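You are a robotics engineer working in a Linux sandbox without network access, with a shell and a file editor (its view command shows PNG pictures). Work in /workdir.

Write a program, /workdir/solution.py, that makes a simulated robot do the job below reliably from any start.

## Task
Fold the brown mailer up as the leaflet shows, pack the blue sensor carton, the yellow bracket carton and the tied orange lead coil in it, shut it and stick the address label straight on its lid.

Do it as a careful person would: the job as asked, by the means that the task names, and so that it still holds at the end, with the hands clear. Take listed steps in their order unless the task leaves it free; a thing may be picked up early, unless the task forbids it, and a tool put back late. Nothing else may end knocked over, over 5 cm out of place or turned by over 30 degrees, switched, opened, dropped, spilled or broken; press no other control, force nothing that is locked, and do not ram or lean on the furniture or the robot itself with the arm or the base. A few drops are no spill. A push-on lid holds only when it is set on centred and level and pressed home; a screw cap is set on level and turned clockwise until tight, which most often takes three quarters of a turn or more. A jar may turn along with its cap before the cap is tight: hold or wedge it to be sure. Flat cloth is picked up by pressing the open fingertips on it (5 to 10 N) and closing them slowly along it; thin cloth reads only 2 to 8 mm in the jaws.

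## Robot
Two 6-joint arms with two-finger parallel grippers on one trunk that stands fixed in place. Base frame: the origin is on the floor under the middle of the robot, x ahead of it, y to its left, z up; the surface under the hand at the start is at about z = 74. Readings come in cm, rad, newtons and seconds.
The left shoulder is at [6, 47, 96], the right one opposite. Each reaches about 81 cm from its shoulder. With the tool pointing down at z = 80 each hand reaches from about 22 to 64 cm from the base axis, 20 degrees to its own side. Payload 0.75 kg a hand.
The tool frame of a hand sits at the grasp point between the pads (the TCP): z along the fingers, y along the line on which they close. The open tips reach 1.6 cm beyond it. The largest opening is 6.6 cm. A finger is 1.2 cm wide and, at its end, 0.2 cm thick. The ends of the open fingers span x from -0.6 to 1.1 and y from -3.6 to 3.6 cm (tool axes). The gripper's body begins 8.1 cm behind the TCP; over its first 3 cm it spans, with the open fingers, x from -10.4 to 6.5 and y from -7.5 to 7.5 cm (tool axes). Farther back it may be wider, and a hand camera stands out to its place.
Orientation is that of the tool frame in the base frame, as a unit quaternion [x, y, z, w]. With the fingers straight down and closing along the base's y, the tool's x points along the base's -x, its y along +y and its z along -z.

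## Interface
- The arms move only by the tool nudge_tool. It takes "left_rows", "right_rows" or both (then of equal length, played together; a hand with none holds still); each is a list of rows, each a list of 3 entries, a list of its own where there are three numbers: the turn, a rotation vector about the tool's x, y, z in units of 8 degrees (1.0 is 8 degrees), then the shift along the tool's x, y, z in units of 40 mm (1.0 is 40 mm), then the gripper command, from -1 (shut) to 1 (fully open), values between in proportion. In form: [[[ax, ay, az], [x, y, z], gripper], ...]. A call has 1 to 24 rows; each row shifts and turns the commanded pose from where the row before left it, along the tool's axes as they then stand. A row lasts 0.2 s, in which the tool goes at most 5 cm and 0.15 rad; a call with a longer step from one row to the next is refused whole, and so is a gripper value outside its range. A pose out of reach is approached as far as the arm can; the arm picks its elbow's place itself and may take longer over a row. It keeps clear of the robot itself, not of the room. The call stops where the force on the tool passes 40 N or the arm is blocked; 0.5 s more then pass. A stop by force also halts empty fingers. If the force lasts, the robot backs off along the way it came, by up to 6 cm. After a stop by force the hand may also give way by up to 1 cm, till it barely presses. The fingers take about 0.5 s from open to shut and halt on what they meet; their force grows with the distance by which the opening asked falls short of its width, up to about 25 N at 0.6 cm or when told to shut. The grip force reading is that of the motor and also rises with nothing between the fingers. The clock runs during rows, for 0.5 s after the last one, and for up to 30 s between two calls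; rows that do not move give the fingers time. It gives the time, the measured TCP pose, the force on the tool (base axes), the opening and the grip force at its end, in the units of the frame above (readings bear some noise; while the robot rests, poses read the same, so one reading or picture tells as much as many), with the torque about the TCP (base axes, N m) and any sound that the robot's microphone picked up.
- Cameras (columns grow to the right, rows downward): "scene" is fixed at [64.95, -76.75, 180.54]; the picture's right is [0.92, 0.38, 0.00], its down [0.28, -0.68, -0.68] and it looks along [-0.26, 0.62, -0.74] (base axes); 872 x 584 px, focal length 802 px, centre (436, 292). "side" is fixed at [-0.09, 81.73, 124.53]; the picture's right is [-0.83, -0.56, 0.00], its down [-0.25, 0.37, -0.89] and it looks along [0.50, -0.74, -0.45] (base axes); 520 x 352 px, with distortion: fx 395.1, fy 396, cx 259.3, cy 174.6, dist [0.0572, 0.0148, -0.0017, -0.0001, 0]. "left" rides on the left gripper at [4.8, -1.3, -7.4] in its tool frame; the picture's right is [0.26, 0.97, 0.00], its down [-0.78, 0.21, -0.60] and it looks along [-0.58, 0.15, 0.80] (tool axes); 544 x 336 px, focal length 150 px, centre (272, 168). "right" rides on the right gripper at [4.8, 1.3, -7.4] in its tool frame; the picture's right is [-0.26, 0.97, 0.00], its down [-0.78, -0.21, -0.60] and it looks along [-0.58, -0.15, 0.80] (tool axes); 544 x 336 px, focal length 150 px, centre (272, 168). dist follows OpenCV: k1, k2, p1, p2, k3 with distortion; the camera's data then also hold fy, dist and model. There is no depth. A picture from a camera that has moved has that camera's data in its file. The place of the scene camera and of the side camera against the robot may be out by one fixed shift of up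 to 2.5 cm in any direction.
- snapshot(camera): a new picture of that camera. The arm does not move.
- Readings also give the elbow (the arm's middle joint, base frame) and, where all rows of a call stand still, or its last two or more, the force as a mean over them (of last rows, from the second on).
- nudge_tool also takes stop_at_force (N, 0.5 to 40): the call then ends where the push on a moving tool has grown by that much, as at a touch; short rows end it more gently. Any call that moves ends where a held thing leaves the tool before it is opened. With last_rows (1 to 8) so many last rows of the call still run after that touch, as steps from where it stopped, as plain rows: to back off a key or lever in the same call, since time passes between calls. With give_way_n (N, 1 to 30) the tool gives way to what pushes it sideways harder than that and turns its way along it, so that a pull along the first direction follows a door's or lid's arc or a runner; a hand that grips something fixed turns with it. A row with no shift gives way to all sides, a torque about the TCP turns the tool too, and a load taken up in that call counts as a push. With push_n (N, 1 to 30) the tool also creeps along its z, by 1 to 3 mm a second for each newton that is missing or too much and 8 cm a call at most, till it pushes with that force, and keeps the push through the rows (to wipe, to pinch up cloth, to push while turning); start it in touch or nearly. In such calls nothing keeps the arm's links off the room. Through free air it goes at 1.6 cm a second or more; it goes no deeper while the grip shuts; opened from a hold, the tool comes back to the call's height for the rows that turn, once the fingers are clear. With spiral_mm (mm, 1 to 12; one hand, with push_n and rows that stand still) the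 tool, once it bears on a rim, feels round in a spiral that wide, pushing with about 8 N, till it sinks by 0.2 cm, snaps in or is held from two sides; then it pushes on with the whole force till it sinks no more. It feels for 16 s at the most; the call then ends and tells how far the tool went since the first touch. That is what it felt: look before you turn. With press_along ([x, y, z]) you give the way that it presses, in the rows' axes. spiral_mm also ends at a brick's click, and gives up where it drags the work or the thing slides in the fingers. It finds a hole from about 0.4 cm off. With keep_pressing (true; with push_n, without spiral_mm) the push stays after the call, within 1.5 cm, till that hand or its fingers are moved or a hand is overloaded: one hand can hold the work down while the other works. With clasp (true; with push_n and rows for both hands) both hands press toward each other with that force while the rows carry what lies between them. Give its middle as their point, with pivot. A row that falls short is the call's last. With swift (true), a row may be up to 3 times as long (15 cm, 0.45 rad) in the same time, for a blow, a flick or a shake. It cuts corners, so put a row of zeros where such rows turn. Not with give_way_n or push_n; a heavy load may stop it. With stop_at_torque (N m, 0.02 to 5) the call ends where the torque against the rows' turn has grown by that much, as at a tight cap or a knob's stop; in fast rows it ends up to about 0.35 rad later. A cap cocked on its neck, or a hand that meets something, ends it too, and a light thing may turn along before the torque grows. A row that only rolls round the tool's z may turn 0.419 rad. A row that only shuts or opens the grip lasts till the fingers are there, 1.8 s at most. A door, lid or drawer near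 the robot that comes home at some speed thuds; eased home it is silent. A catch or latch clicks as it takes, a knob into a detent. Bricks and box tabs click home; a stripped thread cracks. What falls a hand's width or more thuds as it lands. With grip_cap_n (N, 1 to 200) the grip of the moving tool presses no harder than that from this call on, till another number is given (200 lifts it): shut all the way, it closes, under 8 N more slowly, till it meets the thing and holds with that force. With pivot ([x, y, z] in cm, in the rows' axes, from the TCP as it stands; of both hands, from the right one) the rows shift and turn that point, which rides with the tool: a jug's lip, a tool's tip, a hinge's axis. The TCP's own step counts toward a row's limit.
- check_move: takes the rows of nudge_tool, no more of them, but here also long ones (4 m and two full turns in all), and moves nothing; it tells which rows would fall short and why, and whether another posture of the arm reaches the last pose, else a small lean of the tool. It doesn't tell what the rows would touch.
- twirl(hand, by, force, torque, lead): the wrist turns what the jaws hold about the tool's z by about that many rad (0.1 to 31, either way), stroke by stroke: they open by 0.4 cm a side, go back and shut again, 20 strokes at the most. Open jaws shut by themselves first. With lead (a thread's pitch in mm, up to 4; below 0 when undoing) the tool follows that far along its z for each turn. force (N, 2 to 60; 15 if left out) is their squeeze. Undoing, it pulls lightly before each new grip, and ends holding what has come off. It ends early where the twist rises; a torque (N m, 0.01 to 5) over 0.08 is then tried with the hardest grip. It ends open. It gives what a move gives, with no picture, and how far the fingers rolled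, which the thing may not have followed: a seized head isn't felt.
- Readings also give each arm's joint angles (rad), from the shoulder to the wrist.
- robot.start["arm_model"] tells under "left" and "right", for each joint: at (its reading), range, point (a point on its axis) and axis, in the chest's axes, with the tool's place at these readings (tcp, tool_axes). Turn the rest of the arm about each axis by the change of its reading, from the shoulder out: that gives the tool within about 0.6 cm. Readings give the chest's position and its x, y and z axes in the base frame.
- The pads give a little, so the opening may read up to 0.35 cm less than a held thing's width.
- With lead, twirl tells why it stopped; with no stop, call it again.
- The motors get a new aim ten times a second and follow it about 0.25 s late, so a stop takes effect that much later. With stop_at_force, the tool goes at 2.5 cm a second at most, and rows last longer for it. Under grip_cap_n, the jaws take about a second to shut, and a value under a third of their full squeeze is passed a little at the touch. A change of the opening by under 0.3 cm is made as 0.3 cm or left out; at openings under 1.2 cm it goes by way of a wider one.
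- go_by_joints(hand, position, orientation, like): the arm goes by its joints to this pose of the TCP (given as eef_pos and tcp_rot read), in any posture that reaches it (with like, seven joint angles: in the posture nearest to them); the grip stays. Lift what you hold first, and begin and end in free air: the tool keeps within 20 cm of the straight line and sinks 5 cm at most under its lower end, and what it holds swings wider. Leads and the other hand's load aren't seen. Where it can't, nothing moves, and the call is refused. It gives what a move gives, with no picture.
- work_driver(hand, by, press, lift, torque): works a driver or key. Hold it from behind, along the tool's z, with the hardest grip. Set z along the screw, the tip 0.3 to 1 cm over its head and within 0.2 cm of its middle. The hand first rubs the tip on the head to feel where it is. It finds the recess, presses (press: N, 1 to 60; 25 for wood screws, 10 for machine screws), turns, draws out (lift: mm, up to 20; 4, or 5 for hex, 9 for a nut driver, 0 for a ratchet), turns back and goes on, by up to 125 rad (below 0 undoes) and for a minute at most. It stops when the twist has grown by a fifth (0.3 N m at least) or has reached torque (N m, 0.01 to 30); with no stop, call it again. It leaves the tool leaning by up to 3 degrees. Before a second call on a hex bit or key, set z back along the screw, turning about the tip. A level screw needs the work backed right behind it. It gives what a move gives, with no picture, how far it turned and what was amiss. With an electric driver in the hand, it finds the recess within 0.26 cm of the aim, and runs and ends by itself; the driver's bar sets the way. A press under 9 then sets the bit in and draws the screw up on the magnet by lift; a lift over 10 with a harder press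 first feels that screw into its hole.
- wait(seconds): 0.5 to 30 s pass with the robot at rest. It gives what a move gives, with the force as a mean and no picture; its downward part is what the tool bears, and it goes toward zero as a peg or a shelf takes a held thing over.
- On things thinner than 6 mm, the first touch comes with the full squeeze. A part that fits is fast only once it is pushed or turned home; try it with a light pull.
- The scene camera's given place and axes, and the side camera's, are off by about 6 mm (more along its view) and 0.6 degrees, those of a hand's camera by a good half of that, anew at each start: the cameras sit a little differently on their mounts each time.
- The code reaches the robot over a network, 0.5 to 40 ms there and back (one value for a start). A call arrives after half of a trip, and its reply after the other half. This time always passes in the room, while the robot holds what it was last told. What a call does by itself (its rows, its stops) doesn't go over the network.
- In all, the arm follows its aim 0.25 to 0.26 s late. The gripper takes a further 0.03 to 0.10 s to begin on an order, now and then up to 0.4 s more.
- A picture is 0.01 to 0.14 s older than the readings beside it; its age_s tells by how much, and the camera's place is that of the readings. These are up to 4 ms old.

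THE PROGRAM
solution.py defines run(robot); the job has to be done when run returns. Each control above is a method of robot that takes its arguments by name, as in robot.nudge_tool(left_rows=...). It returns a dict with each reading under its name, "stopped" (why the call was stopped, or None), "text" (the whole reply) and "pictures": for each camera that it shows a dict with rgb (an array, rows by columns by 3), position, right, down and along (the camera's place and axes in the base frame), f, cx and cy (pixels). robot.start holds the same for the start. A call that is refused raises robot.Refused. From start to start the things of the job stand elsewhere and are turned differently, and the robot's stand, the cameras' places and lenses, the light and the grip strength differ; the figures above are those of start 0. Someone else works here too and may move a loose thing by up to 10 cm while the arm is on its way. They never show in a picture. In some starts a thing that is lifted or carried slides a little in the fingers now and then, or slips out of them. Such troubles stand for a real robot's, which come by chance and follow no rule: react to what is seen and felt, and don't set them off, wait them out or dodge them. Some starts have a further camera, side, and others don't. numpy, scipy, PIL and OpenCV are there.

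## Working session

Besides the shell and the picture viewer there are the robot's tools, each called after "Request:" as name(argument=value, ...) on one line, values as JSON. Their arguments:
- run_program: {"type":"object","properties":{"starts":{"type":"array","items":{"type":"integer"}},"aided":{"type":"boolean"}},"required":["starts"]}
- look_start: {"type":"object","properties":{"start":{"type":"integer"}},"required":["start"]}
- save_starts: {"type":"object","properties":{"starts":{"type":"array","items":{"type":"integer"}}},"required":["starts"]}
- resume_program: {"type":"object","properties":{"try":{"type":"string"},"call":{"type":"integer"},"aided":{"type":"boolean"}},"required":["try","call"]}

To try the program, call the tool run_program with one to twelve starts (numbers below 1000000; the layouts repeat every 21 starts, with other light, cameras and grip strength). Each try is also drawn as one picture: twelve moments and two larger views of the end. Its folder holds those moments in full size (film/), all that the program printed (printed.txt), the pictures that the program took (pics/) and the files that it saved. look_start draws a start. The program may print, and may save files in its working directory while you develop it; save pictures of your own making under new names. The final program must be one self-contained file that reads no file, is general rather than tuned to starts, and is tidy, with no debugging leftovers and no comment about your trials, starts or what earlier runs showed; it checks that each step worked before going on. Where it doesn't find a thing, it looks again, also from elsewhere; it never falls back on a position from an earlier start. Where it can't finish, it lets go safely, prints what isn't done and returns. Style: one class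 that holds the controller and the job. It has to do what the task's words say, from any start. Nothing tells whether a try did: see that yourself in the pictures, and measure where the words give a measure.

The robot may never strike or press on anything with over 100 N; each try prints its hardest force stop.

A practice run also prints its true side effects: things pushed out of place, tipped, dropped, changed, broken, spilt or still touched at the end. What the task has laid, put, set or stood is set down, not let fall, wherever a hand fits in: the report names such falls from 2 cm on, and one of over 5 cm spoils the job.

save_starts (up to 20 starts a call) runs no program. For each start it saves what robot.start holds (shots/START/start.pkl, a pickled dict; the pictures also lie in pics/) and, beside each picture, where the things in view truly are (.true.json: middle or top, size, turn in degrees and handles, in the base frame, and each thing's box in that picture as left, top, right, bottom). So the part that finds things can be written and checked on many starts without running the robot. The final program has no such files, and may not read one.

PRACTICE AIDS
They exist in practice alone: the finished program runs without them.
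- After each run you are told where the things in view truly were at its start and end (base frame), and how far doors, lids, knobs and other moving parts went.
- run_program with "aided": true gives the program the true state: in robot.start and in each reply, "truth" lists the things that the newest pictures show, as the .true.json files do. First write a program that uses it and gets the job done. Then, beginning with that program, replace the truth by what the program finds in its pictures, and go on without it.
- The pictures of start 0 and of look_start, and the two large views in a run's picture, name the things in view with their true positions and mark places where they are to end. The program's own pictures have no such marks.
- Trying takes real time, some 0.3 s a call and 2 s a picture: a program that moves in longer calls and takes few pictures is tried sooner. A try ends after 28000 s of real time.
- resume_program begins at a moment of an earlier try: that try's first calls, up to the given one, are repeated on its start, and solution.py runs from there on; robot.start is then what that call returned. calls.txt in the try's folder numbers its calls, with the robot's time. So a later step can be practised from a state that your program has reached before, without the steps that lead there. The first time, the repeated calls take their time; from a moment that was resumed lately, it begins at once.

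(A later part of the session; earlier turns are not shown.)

```bash
cd /workdir/src; wc -l *.py; cat p0.py
```

```text
   58 dev.py
   51 dry.py
    8 mk.py
   11 off.py
  146 p0.py
  153 p1.py
  231 p2.py
  277 p3.py
    7 reach.py
   11 rec.py
   26 t1.py
    7 t2.py
    8 t3.py
   15 t4.py
   21 t5.py
   22 t6.py
    7 t7.py
   20 tips.py
   11 x1.py
   17 x10.py
   11 x11.py
   31 x2.py
    6 x3.py
   39 x4.py
   15 x5.py
   16 x6.py
   23 x7.py
   20 x8.py
   13 x9.py
    6 xh.py
 1287 total
"""Fold a die-cut mailer, pack it, shut it and label it, with two arms and their hand cameras.

Lengths are in cm, forces in N, and angles in degrees unless they are joint readings or estimator
states. The job is written in the mailer's frame: origin under the middle of its floor, u to the
right, v toward the lid, z up. A hand, like a side of the mailer, is -1 (left) or +1 (right).
"""
import cv2
import numpy as np
from scipy.ndimage import map_coordinates
from scipy.spatial.transform import Rotation

LEFT, RIGHT = -1, 1
NAME = {LEFT: 'left', RIGHT: 'right'}
U, V, UP = np.eye(3)
BENCH_Z = 74.0

# Arm: shoulders, links, joint ranges (rad) and joint stiffness (N m / rad).
SHOULDER = {LEFT: np.array([6., 47., 96.]), RIGHT: np.array([6., -47., 96.])}
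UPPER_ARM, FOREARM, WRIST = np.array([5.955, 0., 30.]), 30., 19.97
JOINT_LOW = np.array([-3.0, -1.78, .07, -3.0, .15, -3.0])
JOINT_HIGH = np.array([3.0, 1.19, 3.07, 3.0, 2.16, 3.0])
STIFFNESS = np.array([43., 265., 227., 78., 37., 10.4])
OPEN, TIP = 6.6, 1.6

# An open fingertip's corner (tool axes); in the left camera, the two borders that leave it and their normals (px).
FINGER_CORNER = np.array([.85, 3.36, TIP])
FINGER_BORDERS = {-1: [[(-30, 3), (-.1, -1)], [(-.8, 13), (1, .06)]], 1: [[(27, 14), (.46, -.89)], [(-5, 11), (-.91, -.42)]]}

# Die-cut: for each panel its parent, a point on its crease, the crease's axis and its outline.
CARD = .3
PANELS = {
    'floor': (None, None, None, [(-9.32, -5.65), (9.32, -5.65), (9.32, 5.65), (-9.32, 5.65)]),
    'front': ('floor', (0, -5.65), -U, [(-9, -11.36), (-1, -11.36), (-.7, -10.65), (0, -10.35), (.7, -10.65),
                                        (1, -11.36), (9, -11.36), (9, -5.65), (-9, -5.65)]),
    'back': ('floor', (0, 5.65), U, [(-9, 5.65), (9, 5.65), (9, 11.45), (-9, 11.45)]),
    'lid': ('back', (0, 11.45), U, [(-8.2, 11.45), (8.2, 11.45), (8.2, 22.42), (-8.2, 22.42)]),
    'tuck': ('lid', (0, 22.42), U, [(-7.7, 22.42), (7.7, 22.42), (7.7, 26), (7.3, 27.1), (6.1, 27.7),
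                                    (-6.1, 27.7), (-7.3, 27.1), (-7.7, 26)]),
}
SIDE_PANELS = {
    'front ear': ('front', 9, [(9, -11.2), (11.6, -11), (14, -9.6), (14, -6.3), (13.7, -5.9), (9, -5.9)]),
    'back ear': ('back', 9, [(9, 5.9), (13.7, 5.9), (14, 6.3), (14, 9.6), (11.6, 11), (9, 11.2)]),
    'outer': ('floor', 9.32, [(9.32, -5.65), (15.13, -5.65), (15.13, 5.65), (9.32, 5.65)]),
    'ridge': ('outer', 15.13, [(15.13, -5.35), (15.81, -5.35), (15.81, 5.35), (15.13, 5.35)]),
    'inner': ('ridge', 15.81, [(15.81, -5.35), (21.25, -5.05), (21.25, -4), (21.65, -3.8), (21.65, -2.2),
                               (21.25, -2), (21.25, 2), (21.65, 2.2), (21.65, 3.8), (21.25, 4), (21.25, 5.05),
                               (15.81, 5.35)]),
    'wing': ('lid', 8.2, [(8.2, 11.5), (9.6, 12), (10.75, 13), (11.9, 14.5), (13, 16.3), (13, 19.9), (8.2, 21.8)]),
}
PANELS.update({(name, s): ((parent, s) if parent in SIDE_PANELS else parent, (s * crease, 0), -s * V,
                           [(s * u, v) for u, v in outline[::s]])
               for s in NAME for name, (parent, crease, outline) in SIDE_PANELS.items()})

# While a wall is cranked over by an ear: the wall's angles, and the ear's that keep the hand off the bench.
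EAR_PATH = {1: ((0, 20, 60, 90, 120, 170), (78, 60, 25, -5, -45, -78)),
            -1: ((0, 20, 40, 70, 90, 150, 170), (88, 88, 75, 22, 2, -45, -47))}

# Rolling a side wall over: u and z of the inner fingertip, the tool's lean, its opening and its pitch.
ROLL_ENTRY = ((22, 8, 35, 0, 0), (23, 1.6, 40, 0, 0), (21.5, 1.6, 48, 0, 0), (19.8, 1.9, 52, 0, 0), (18.6, 2, 52, 0, 0))
ROLL_OVER = ((16.6, 4.7, 60, 0, 0), (14.4, 7.2, 60, 3, 0), (11.8, 8.3, 60, 5.4, 0), (9.5, 8.7, 60, 5.4, 0),
             (7.9, 8.5, 60, 5.4, 0), (6.6, 7.6, 55, 5.4, 3), (6.1, 6.2, 50, 5.4, 7), (6.1, 4.7, 35, 4.4, 13),
             (6.2, 3.6, 18, 3.8, 19), (6.3, 2.4, 6, 3.7, 23), (6.4, 1.1, 0, 3.7, 24))
ROLL_SQUEEZE = ((7.2, 1.3, -4, 2.6, 24), (7.8, 1.5, -4, 1.9, 24), (8.3, 1.7, -4, 1.2, 24), (8.6, 1.8, -4, .2, 24))

# Estimator state: per hand 6 joint offsets, 3 of base shift and 6 of camera mount; then a twist of
# the camera that holds for one picture only, the mailer's x, y and yaw, and its crease angles.
HAND_STATE = {LEFT: np.arange(15), RIGHT: np.arange(15, 30)}
WOBBLE, PLACE = np.arange(30, 36), np.arange(36, 39)
CREASE = {name: 38 + i for i, name in enumerate(PANELS) if i}
HAND_SPREAD = [.035] * 6 + [.5] * 3 + [.3] * 3 + [.007] * 3
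WOBBLE_SPREAD = [.1] * 3 + [.005] * 3


def unit(v):
    return np.asarray(v, float) / np.linalg.norm(v)


def spin(axis, rad=1.):
    """The matrix of a turn by the rotation vector axis * rad."""
    return cv2.Rodrigues(np.asarray(axis, float) * rad)[0]


def turn(axis, degrees):
    return spin(axis, np.radians(degrees))


def wrap(rad):
    return (rad + np.pi) % (2 * np.pi) - np.pi


def tool(camera_side, lean=0., toward=0.):
    """Tool axes: fingers down with the camera at that bearing, then the tips leant toward a bearing."""
    return turn(turn(UP, toward) @ -V, lean) @ turn(UP, camera_side) @ np.diag([1., -1., -1.])


def inward(hand, lean, camera_side=-90., toward=180., pitch=0.):
    """Tool axes for a hand that leans in from its own side and pitches its tips toward the lid.

    The bearings are the right hand's, and are mirrored for the left.
    """
    return turn(turn(UP, 90 + hand * (toward - 90)) @ -V, lean) @ turn(U, pitch) @ tool(90 + hand * (camera_side - 90))


def forward(hand, q):
    """TCP, tool axes, and each joint's axis and a point on it."""
    point, frame, axes, points = SHOULDER[hand], np.eye(3), [], []
    links = (0 * UP, UPPER_ARM, FOREARM * UP, 0 * UP, 0 * UP, WRIST * UP)
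    for angle, axis, link in zip(q, (UP, V, V, UP, V, UP), links):
        axes.append(frame @ axis)
        points.append(point)
        frame = frame @ spin(axis, angle)
        point = point + frame @ link
    return point, frame, np.array(axes), np.array(points)


def inverse(hand, point, frame):
    """Joint angles for a TCP pose, elbow up; beyond reach, those of the stretched arm."""
    wrist = point - WRIST * frame[:, 2] - SHOULDER[hand]
    out, far, upper = np.hypot(*wrist[:2]), np.linalg.norm(wrist), np.linalg.norm(UPPER_ARM)
    waist = np.arctan2(wrist[1], wrist[0])
    first = np.arctan2(out, wrist[2]) - np.arccos(min((upper ** 2 + far ** 2 - FOREARM ** 2) / (2 * upper * far), 1))
    second = np.arctan2(out - upper * np.sin(first), wrist[2] - upper * np.cos(first)) % (2 * np.pi)
    shoulder = first - np.arctan2(UPPER_ARM[0], UPPER_ARM[2])
    rest = (spin(UP, waist) @ spin(V, second)).T @ frame
    return np.array([waist, shoulder, second - shoulder, np.arctan2(rest[1, 2], rest[0, 2]),
                     np.arccos(np.clip(rest[2, 2], -1, 1)), np.arctan2(rest[2, 1], -rest[2, 0])])


class MailerJob:
    """The arms' controller, the estimator of the mailer's state, and the job itself."""

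    def __init__(self, robot):
        self.robot, self.last = robot, robot.start
        self.state = np.zeros(39 + len(CREASE))
        self.cover = np.diag(np.square(HAND_SPREAD * 2 + WOBBLE_SPREAD + [0.] * (3 + len(CREASE))) + 1e-6)
        self.command, self.aim, self.gap, self.force, self.heading, self.lag, self.mount = ({} for _ in range(7))
        for hand in NAME:
            point, frame = self.command[hand] = self.reading(hand)
            place, axes = self.stated_camera(self.last['pictures'][NAME[hand]])
            self.mount[hand] = frame.T @ (place - point), frame.T @ axes
            self.aim[hand], self.force[hand] = self.joints(hand), np.zeros(3)
            self.gap[hand] = min(self.opening(hand), OPEN)
            self.heading[hand], self.lag[hand] = np.zeros(6), np.zeros((2, 6))
        self.cast, self.clicks = {}, 0
        self.tips = []  #D
        self.bench_edge = 33.
```

```bash
cd /workdir/src; cat p1.py; cat p2.py
```

```text
    # ------------------------------------------------------------------ arms

    def reading(self, hand):
        return (np.array(self.last[NAME[hand] + '_eef_pos'], float),
                Rotation.from_quat(self.last[NAME[hand] + '_tcp_rot']).as_matrix())

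    def joints(self, hand):
        return inverse(hand, *self.reading(hand))

    def opening(self, hand):
        return self.last[NAME[hand] + '_finger_gap']

    def mailer_frame(self, state=None):
        x, y, yaw = (self.state if state is None else state)[PLACE]
        return np.array([x, y, BENCH_Z]), spin(UP, yaw)

    def local(self, point):
        origin, axes = self.mailer_frame()
        return (np.asarray(point, float) - origin) @ axes

    def world(self, point):
        origin, axes = self.mailer_frame()
        return origin + np.asarray(point, float) @ axes.T

    def pose(self, hand, q=None):
        """The calibrated TCP pose in the mailer's frame, as read or at the joint readings q."""
        error = self.state[HAND_STATE[hand]]
        point, frame = forward(hand, (self.joints(hand) if q is None else q) + error[:6])[:2]
        return self.local(point + error[6:9]), self.mailer_frame()[1].T @ frame

    def solve(self, hand, point, frame):
        """The joint readings for a TCP pose in the mailer's frame, or None where it is out of reach."""
        error = self.state[HAND_STATE[hand]]
        q = inverse(hand, self.world(point) - error[6:9], self.mailer_frame()[1] @ frame)
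        reached = q[2] > .25 and (q - error[:6] > JOINT_LOW).all() and (q - error[:6] < JOINT_HIGH).all()
        return q - error[:6] if reached else None

    def tip(self, hand, finger=0):
        """Where a fingertip (+1 or -1 along the tool's y, 0 between the two) is."""
        point, frame = self.pose(hand)
        return point + frame @ [0, finger * self.opening(hand) / 2, TIP]

    def felt(self, hand):
        return np.array(self.last[NAME[hand] + '_force']) @ self.mailer_frame()[1]

    def settle(self, hand):
        """Plan on from where the hand is, not from where it was sent."""
        self.aim[hand] = self.joints(hand)

    def swing_and_roll(self, hand, point, frame):
        """The tool's lean as a rotation vector, and its roll, unwrapped about the wrist's middle."""
        axis = np.cross(frame[:, 2], UP)
        swing = axis / (np.linalg.norm(axis) + 1e-9) * np.arccos(np.clip(-frame[2, 2], -1, 1))
        side = spin(swing).T @ frame[:, 0]
        home = self.local(SHOULDER[hand]) - (point - WRIST * frame[:, 2])
        middle = np.arctan2(home[1], home[0])
        return np.r_[swing, middle + wrap(np.arctan2(side[1], side[0]) - middle)]

    def trace(self, hand, ways, step):
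        """Cut way points into rows of (joint readings, opening, force).

        A way point may give: p, the place of a fingertip; finger, which one; R, the tool's axes; gap;
        F, the force to bear on the work; step, the longest step; rows, the least number of rows.
        """
        rows = [(self.aim[hand], self.gap[hand], self.force[hand])]
        for way in ways:
            q, gap, force = rows[-1]
            point, frame = self.pose(hand, q)
            lever = np.array([0, way.get('finger', 0) / 2, 0])
            start = point + frame @ (lever * gap + TIP * UP)
            end, end_frame = np.array(way.get('p', start), float), way.get('R', frame)
            end_gap, end_force = way.get('gap', gap), np.array(way.get('F', force), float)
            attitude = self.swing_and_roll(hand, start, frame)
            change = self.swing_and_roll(hand, end, end_frame) - attitude
            if np.trace(frame.T @ end_frame) > 2.7:
                change[3] = wrap(change[3])
            count = int(np.ceil(max(way.get('rows', 1), np.linalg.norm(end - start) / way.get('step', step),
                                    np.linalg.norm(change) / .125, abs(end_gap - gap) / 1.7)))
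            for t in np.arange(1, count + 1) / count:
                *swing, roll = attitude + t * change
                frame, width = spin(swing) @ tool(np.degrees(roll)), gap + t * (end_gap - gap)
                q = self.solve(hand, start + t * (end - start) - frame @ (lever * width + TIP * UP), frame)
                if q is None or np.abs(q - rows[-1][0]).max() > 1:
                    self.log('unreachable', hand, way, t, rows[-1][0])  #D
                    raise RuntimeError(f'the {NAME[hand]} hand cannot reach where it has to')
                rows.append((q, width, force + t * (end_force - force)))
        return rows[1:]

    @staticmethod
    def friction(hand, q, torque):
        """How far (rad) each joint trails its command; it grows with the load on the joint."""
        reach = forward(hand, q)[1][:2, 2] @ [np.cos(q[0]), np.sin(q[0])]
        elbow = 3.45 * np.sin(q[1] + q[2]) + .72 * reach
        shoulder = elbow + 5.7 * np.sin(q[1]) + 1.14 * np.cos(q[1])
        return np.array([5.5, .2 + 2 * abs(shoulder - torque[1]), 6 + .8 * abs(elbow - torque[2]), 2, 2.2, 5]) / 1000

    def compensate(self, hand, rows):
        """The poses to command so that the soft joints follow the rows and bear their forces."""
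        mark, run, poses = self.joints(hand), np.zeros(6), [(*self.command[hand], 0)]
        for q, gap, force in rows:
            moved = np.abs(q - mark) > .001
            heading = np.where(moved, np.sign(q - mark), self.heading[hand])
            run = run * (heading == self.heading[hand]) + np.abs(q - mark) * moved
            mark, self.heading[hand] = np.where(moved, q, mark), heading
            point, _, axes, points = forward(hand, q)
            torque = np.cross(axes, point - points) @ self.mailer_frame()[1] @ force / 100
            learnt = (self.lag[hand][0] * (1 + heading) + self.lag[hand][1] * (1 - heading)) / 2
            lead = learnt + heading * self.friction(hand, q, torque) + torque / STIFFNESS
            poses.append((*forward(hand, q + lead)[:2], gap))
        return poses, run

    def move(self, ways, step=3., free=True, **options):
        """Move one hand or both, {hand: way points}; in free air the joints' lag is learnt. True if not stopped."""
        traces = {hand: self.trace(hand, way if isinstance(way, list) else [way], step) for hand, way in ways.items()}
        count = max(map(len, traces.values()))
        poses, runs, rows, sent = {}, {}, {hand: [] for hand in ways}, {hand: [] for hand in ways}
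        for hand, trace in traces.items():
            poses[hand], runs[hand] = self.compensate(hand, [trace[((i + 1) * len(trace) - 1) // count] for i in range(count)])
            self.aim[hand], self.gap[hand], self.force[hand] = trace[-1]
        for i in range(count):
            steps = {hand: (p[i + 1][0] - p[i][0], Rotation.from_matrix(p[i][1].T @ p[i + 1][1]).as_rotvec())
                     for hand, p in poses.items()}
            parts = 1 + int(max(max(np.linalg.norm(a) / 4.8, np.linalg.norm(b) / .145) for a, b in steps.values()))
            for hand, (shift, twist) in steps.items():
                point, frame, _ = poses[hand][i]
                grip = float(np.clip(2 * poses[hand][i + 1][2] / OPEN - 1, -1, 1))
                for _ in range(parts):
                    rows[hand].append([(np.degrees(twist) / 8 / parts).tolist(), (shift @ frame / 4 / parts).tolist(), grip])
                    point, frame = point + shift / parts, frame @ spin(twist / parts)
                    sent[hand].append((point, frame))
        for i in range(0, len(rows[hand]), 24):
            self.last = self.robot.nudge_tool(**{NAME[h] + '_rows': r[i:i + 24] for h, r in rows.items()}, **options)
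            self.clicks += self.last.get('heard', '').count('click')
            self.heard()  #D
            if self.last['stopped'] or any('reach' in key for key in self.last):
                self.log('!!!', self.last['stopped'], [(k, v) for k, v in self.last.items() if 'reach' in k])  #D
                for hand in ways:
                    self.command[hand], self.force[hand] = self.reading(hand), np.zeros(3)
                    self.settle(hand)
                return False
            self.command.update({hand: sent[hand][i:i + 24][-1] for hand in ways})
        for hand in ways:
            gentle = np.linalg.norm(poses[hand][-1][0] - poses[hand][-2][0]) < 1.4
            if free and gentle and not self.force[hand].any():
                miss = np.clip(self.aim[hand] - self.joints(hand), -.01, .01) * (runs[hand] > .01)
                self.lag[hand] += miss * (.45 + .15 * np.outer([1, -1], self.heading[hand]))
        return True

    def go(self, hand, p=None, R=None, free=True, **way):
        """Move one hand to one way point."""
        way.update({key: value for key, value in (('p', p), ('R', R)) if value is not None})
        return self.move({hand: way}, free=free)

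    # ------------------------------------------------------------------ seeing the mailer

    @staticmethod
    def stated_camera(picture):
        a, _, b = np.linalg.svd(np.array([picture['right'], picture['down'], picture['along']], float).T)
        return np.array(picture['position'], float), a @ b

    def snap(self, hand):
        """A hand camera's picture, with its joint readings and its warmth (red over blue) against the bench's."""
        view = dict(self.robot.snapshot(camera=NAME[hand])['pictures'][NAME[hand]])
        return self.prepare(hand, view)

    def prepare(self, hand, view):
        place, axes = self.stated_camera(view)
        frame = axes @ self.mount[hand][1].T
        view['hand'], view['q'] = hand, inverse(hand, place - frame @ self.mount[hand][0], frame)
        red, green, blue = np.log(cv2.GaussianBlur(view['rgb'].astype('f4'), (0, 0), .8) + 12).transpose(2, 0, 1)
        warm, view['green'], view['light'] = red - blue, green - (red + blue) / 2, green
        if hand not in self.cast:
            bench = (warm < -.03) & (warm > -.45) & (green > 4.5)
            self.cast[hand] = np.median(warm[bench]) + .2, np.median(green[bench])
        view['warm'], view['light'] = warm - self.cast[hand][0], green - self.cast[hand][1]
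        return view

    def camera(self, view, state):
        """The calibrated place and axes of a view's camera, and the twist that each of its states gives it."""
        hand = view['hand']
        error, wobble = state[HAND_STATE[hand]], state[WOBBLE]
        point, frame, axes, points = forward(hand, view['q'] + error[:6])
        place = point + error[6:9] + frame @ (self.mount[hand][0] + error[9:12]) + wobble[:3]
        sight = spin(wobble[3:]) @ frame @ spin(error[12:]) @ self.mount[hand][1]
        none, base = np.zeros((3, 3)), np.eye(3)
        twists = np.block([[axes, np.cross(points + error[6:9], axes)], [none, base], [none, frame.T],
                           [frame.T, np.cross(place, frame.T)], [none, base], [base, np.cross(place, base)]])
        return place, sight, twists

    def project(self, view, points, state=None):
        """Pixels and depths of points given in the base frame."""
        place, sight, _ = self.camera(view, self.state if state is None else state)
        seen = (points - place) @ sight
        return seen[..., :2] / np.maximum(seen[..., 2:], .5) * view['f'] + [view['cx'] - .5, view['cy'] - .5], seen[..., 2]

    def on_plane(self, view, pixels, height=0.):
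        """Where the rays of pixels meet a level plane at that height over the bench (base frame)."""
        place, sight, _ = self.camera(view, self.state)
        flat = (np.asarray(pixels, float) - [view['cx'] - .5, view['cy'] - .5]) / view['f']
        rays = np.concatenate([flat, np.ones_like(flat[..., :1])], -1) @ sight.T
        return place + rays * (BENCH_Z + height - place[2]) / np.minimum(rays[..., 2:], -1e-3)

    def panels(self, state):
        """For each panel the turn and shift that take its flat outline to the base frame."""
        origin, axes = self.mailer_frame(state)
        placed = {'floor': (axes, origin + UP * CARD / 2)}
        for name, index in CREASE.items():
            parent, crease, axis, _ = PANELS[name]
            frame, shift = placed[parent]
            own = frame @ spin(axis, state[index])
            placed[name] = own, shift + (frame - own)[:, :2] @ crease
        return placed

    def angle(self, name):
        return np.degrees(self.state[CREASE[name]])

    def on_panel(self, name, u, v, off=0.):
        """A point of a panel, given in the flat blank, as it stands now (mailer's frame)."""
        frame, shift = self.panels(self.state)[name]
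        return self.local(frame @ [u, v, off] + shift)

    def expect(self, angles=(), spread=15., shift=0., yaw=0.):
        """Tell the estimator which creases have been worked, and how far the mailer may have slid."""
        for name, angle in dict(angles).items():
            self.state[CREASE[name]] = np.radians(angle)
            self.cover[CREASE[name]] = self.cover[:, CREASE[name]] = 0
            self.cover[CREASE[name], CREASE[name]] = np.radians(spread) ** 2
        self.cover[PLACE, PLACE] += np.square([shift, shift, np.radians(yaw)])

    def silhouette(self, view, state, scale=1):
        place, sight, _ = self.camera(view, state)
        mask = np.zeros(np.array(view['warm'].shape) // scale, 'u1')
        for name, (frame, shift) in self.panels(state).items():
            seen = (np.array(PANELS[name][3]) @ frame[:, :2].T + shift - place) @ sight
            if seen[:, 2].max() > 2:
                pixels = seen[:, :2] / np.maximum(seen[:, 2:], 1) * view['f'] + [view['cx'], view['cy']]
                cv2.fillPoly(mask, [np.round((pixels / scale - .5) * 8).astype('i4')], 1, shift=3)
        return mask

    def card_votes(self, view):
        """Per pixel: +1 for card, -1 for what cannot hide card, 0 for the robot and the room's floor."""
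        warm, light = view['warm'], view['light']
        card = (warm > .17) & (warm < .95) & (np.abs(view['green'] - .05) < .13)
        other = ((warm < -.1) & (light > -.8)) | (light > .2)
        rows, columns = np.indices(warm.shape)
        bench = self.on_plane(view, np.dstack([columns, rows]))[..., 0] > self.bench_edge + 1
        return np.where(card, 1. * bench, -1. * other).astype('f4')

    def align(self, view, state):
        """Coarse search: vary the uncertain states until the silhouette covers the most card."""
        votes = cv2.resize(self.card_votes(view), None, fx=.5, fy=.5, interpolation=cv2.INTER_AREA)
        spread = np.sqrt(np.diag(self.cover))
        slack = np.sqrt(np.diag(self.cover)[HAND_STATE[view['hand']][3]])
        spread[PLACE] = np.hypot(spread[PLACE], np.array([70, 70, 1.5]) * slack * (slack > .025))
        loose = [i for i in PLACE if spread[i] > (.02 if i == PLACE[2] else .3)] + [i for i in CREASE.values() if spread[i] > .08]

        def merit(trial):
            return (votes[self.silhouette(view, trial, 2) > 0].sum()
                    - 2 * np.square((trial - self.state)[loose] / spread[loose]).sum())

        best = merit(state)
        for reach in (1., .5, .25, .25, .12):
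            for index in loose:
                for trial in state + np.outer(np.array([-3, -2, -1, 1, 2, 3]) * reach * spread[index], np.arange(len(state)) == index):
                    gain = merit(trial)
                    if gain > best:
                        best, state = gain, trial
        return state

    def rim(self, state):
        """Points along all panels' edges, their outward normals, their panels' normals, and the creases that move them."""
        points, normals, faces, moved = [], [], [], []
        for name, (frame, shift) in self.panels(state).items():
            chain, outline = np.zeros(len(state), bool), np.array(PANELS[name][3], float)
            while name in CREASE:
                chain[CREASE[name]], name = True, PANELS[name][0]
            for a, b in zip(outline, np.roll(outline, -1, 0)):
                length = np.linalg.norm(b - a)
                if length > 1.2:
                    along = np.arange(.3, length - .29, .4)[:, None] / length
                    points.append((a + (b - a) * along) @ frame[:, :2].T + shift)
                    normals += [frame @ [b[1] - a[1], a[0] - b[0], 0] / length] * len(along)
                    faces += [frame[:, 2]] * len(along)
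                    moved += [chain] * len(along)
        return np.vstack(points), np.array(normals), np.array(faces), np.array(moved)

    def edges(self, view, state, reach):
        """Match the model's silhouette to the picture's: the misses (px) and their gradients over the state."""
        place, sight, twists = self.camera(view, state)
        points, normals, faces, moved = self.rim(state)
        to_eye = place - points
        facing = np.sign((to_eye * faces).sum(1)) * np.where((to_eye * normals).sum(1) > 0, 0, 1)
        points = points + faces * facing[:, None] * CARD / 2
        pixels, depth = self.project(view, points, state)
        along = self.project(view, points + .05 * np.cross(faces, normals), state)[0] - pixels
        out = along[:, ::-1] * [1, -1] / (np.linalg.norm(along, axis=1)[:, None] + 1e-9)
        out *= np.sign((out * (self.project(view, points + .05 * normals, state)[0] - pixels)).sum(1))[:, None]
        mask = self.silhouette(view, state)

        def read(image, offsets, order=1):
            at = pixels[:, None] + out[:, None] * offsets[..., None]
            return map_coordinates(image, [at[..., 1], at[..., 0]], order=order, cval=np.nan if order else 1)

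        offsets = np.arange(-reach - 1, reach + 1.01, .25)
        profile = read(view['warm'], offsets)
        drop = np.nan_to_num(profile[:, :-8] - profile[:, 8:])
        miss = offsets[4:-4][drop.argmax(1)]
        beyond = miss[:, None] + 2.5
        warm, light = read(view['warm'], beyond)[:, 0], read(view['light'], beyond)[:, 0]
        wanted = (depth > 3) & ~read(mask, np.array([2.5, 4.5]), 0).any(1)
        found = (wanted & (drop.max(1) > .12) & (read(view['warm'], beyond - 5)[:, 0] > .12)
                 & (((warm < -.06) & (light > -.9)) | ((light > .1) & (warm < .2))))
        seen = (points - place) @ sight
        pull = np.c_[out, -(out * seen[:, :2]).sum(1) / np.maximum(depth, 1)] @ sight.T * (view['f'] / np.maximum(depth, 1))[:, None]
        wrench = np.c_[np.cross(points, pull), pull]
        gradient = np.zeros((len(points), len(state)))
        gradient[:, np.r_[HAND_STATE[view['hand']], WOBBLE]] = -wrench @ twists.T
        gradient[:, PLACE] = np.c_[pull[:, :2], np.cross(points - self.mailer_frame(state)[0], pull)[:, 2]]
        placed = self.panels(state)
        for name, index in CREASE.items():
            frame, shift = placed[name]
            axis, point = frame @ PANELS[name][2], frame[:, :2] @ PANELS[name][1] + shift
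            gradient[:, index] = wrench @ np.r_[axis, np.cross(point, axis)] * moved[:, index]
        self.dbg = pixels[wanted], (pixels + out * miss[:, None])[found]  #D
        return miss[found], gradient[found]

    def absorb(self, view):
        """Update the estimate from one view (an iterated Kalman step). False, and no change, if it does not fit."""
        self.state[WOBBLE], self.cover[WOBBLE], self.cover[:, WOBBLE] = 0, 0, 0
        self.cover[WOBBLE, WOBBLE] = np.square(WOBBLE_SPREAD)
        prior, state = np.linalg.inv(self.cover), self.align(view, self.state.copy())
        for reach in (12, 8, 6, 4, 3, 2, 2):
            miss, gradient = self.edges(view, state, reach)
            if len(miss) < 25:
                self.seen(view, state, miss, False)  #D
                return False
            change = np.zeros(len(state))
            for _ in range(5):
                weight = 1 / (1 + np.square((miss - gradient @ change) / max(.6, reach / 4)))
                information = prior + gradient.T * weight @ gradient
                change = np.linalg.solve(information, gradient.T * weight @ miss + prior @ (self.state - state))
            state = state + change
        votes = self.card_votes(view)[self.silhouette(view, state) > 0]
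        fits = np.median(np.abs(miss)) < .9 and (votes < 0).sum() < .08 * (votes > 0).sum()
        self.seen(view, state, miss, fits)  #D
        if fits:
            self.state, self.cover = state, np.linalg.inv(information)
        return fits

    def sight_fingertips(self, view):
        """Pin the camera's mount by the corners of the open fingers, where they stand out clearly."""
        hand = view['hand']
        place, sight, twists = self.camera(view, self.state)
        error = self.state[HAND_STATE[hand]]
        point, frame = forward(hand, view['q'] + error[:6])[:2]
        shifts = np.mgrid[-13:13.1:.5, -13:13.1:.5].reshape(2, -1).T
        for side, borders in FINGER_BORDERS.items():
            corner = point + error[6:9] + frame @ (FINGER_CORNER * [1, -hand * side, 1])
            contrast = []
            for along, out in np.array(borders) * [-hand, 1]:
                line = (self.project(view, corner)[0] + shifts)[:, None] + np.linspace(.1, 1, 10)[:, None] * along
                bright, dark = (map_coordinates(view['light'], (line + k * out).T[::-1], order=1) for k in (1, -1))
                contrast.append(np.maximum(bright - dark, 0).mean(0))
            best = np.prod(contrast, 0).argmax()
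            if min(c[best] for c in contrast) > .3:
                seen = (corner - place) @ sight
                pull = np.c_[np.eye(2), -seen[:2] / seen[2]] @ sight.T * view['f'] / seen[2]
                gradient = np.zeros((2, len(self.state)))
                gradient[:, HAND_STATE[hand][9:]] = -np.c_[np.cross(corner, pull), pull] @ twists[9:15].T
                self.tips.append((hand, side, self.project(view, corner)[0] + shifts[best], corner))  #D
                gain = self.cover @ gradient.T @ np.linalg.inv(gradient @ self.cover @ gradient.T + np.eye(2) * .5)
                self.state, self.cover = self.state + gain @ shifts[best], self.cover - gain @ gradient @ self.cover
                place, sight, twists = self.camera(view, self.state)
                error = self.state[HAND_STATE[hand]]
                point, frame = forward(hand, view['q'] + error[:6])[:2]

    def look(self, *hands):
        return sum([self.absorb(self.snap(hand)) for hand in hands])

    @staticmethod
    def gaze(target, distance, frame):
        """A way point from which the hand's camera has the target in the clear part of its picture."""
        return dict(p=np.asarray(target, float) - frame @ [3.5, 0, distance], R=frame, gap=OPEN, F=[0, 0, 0])
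```

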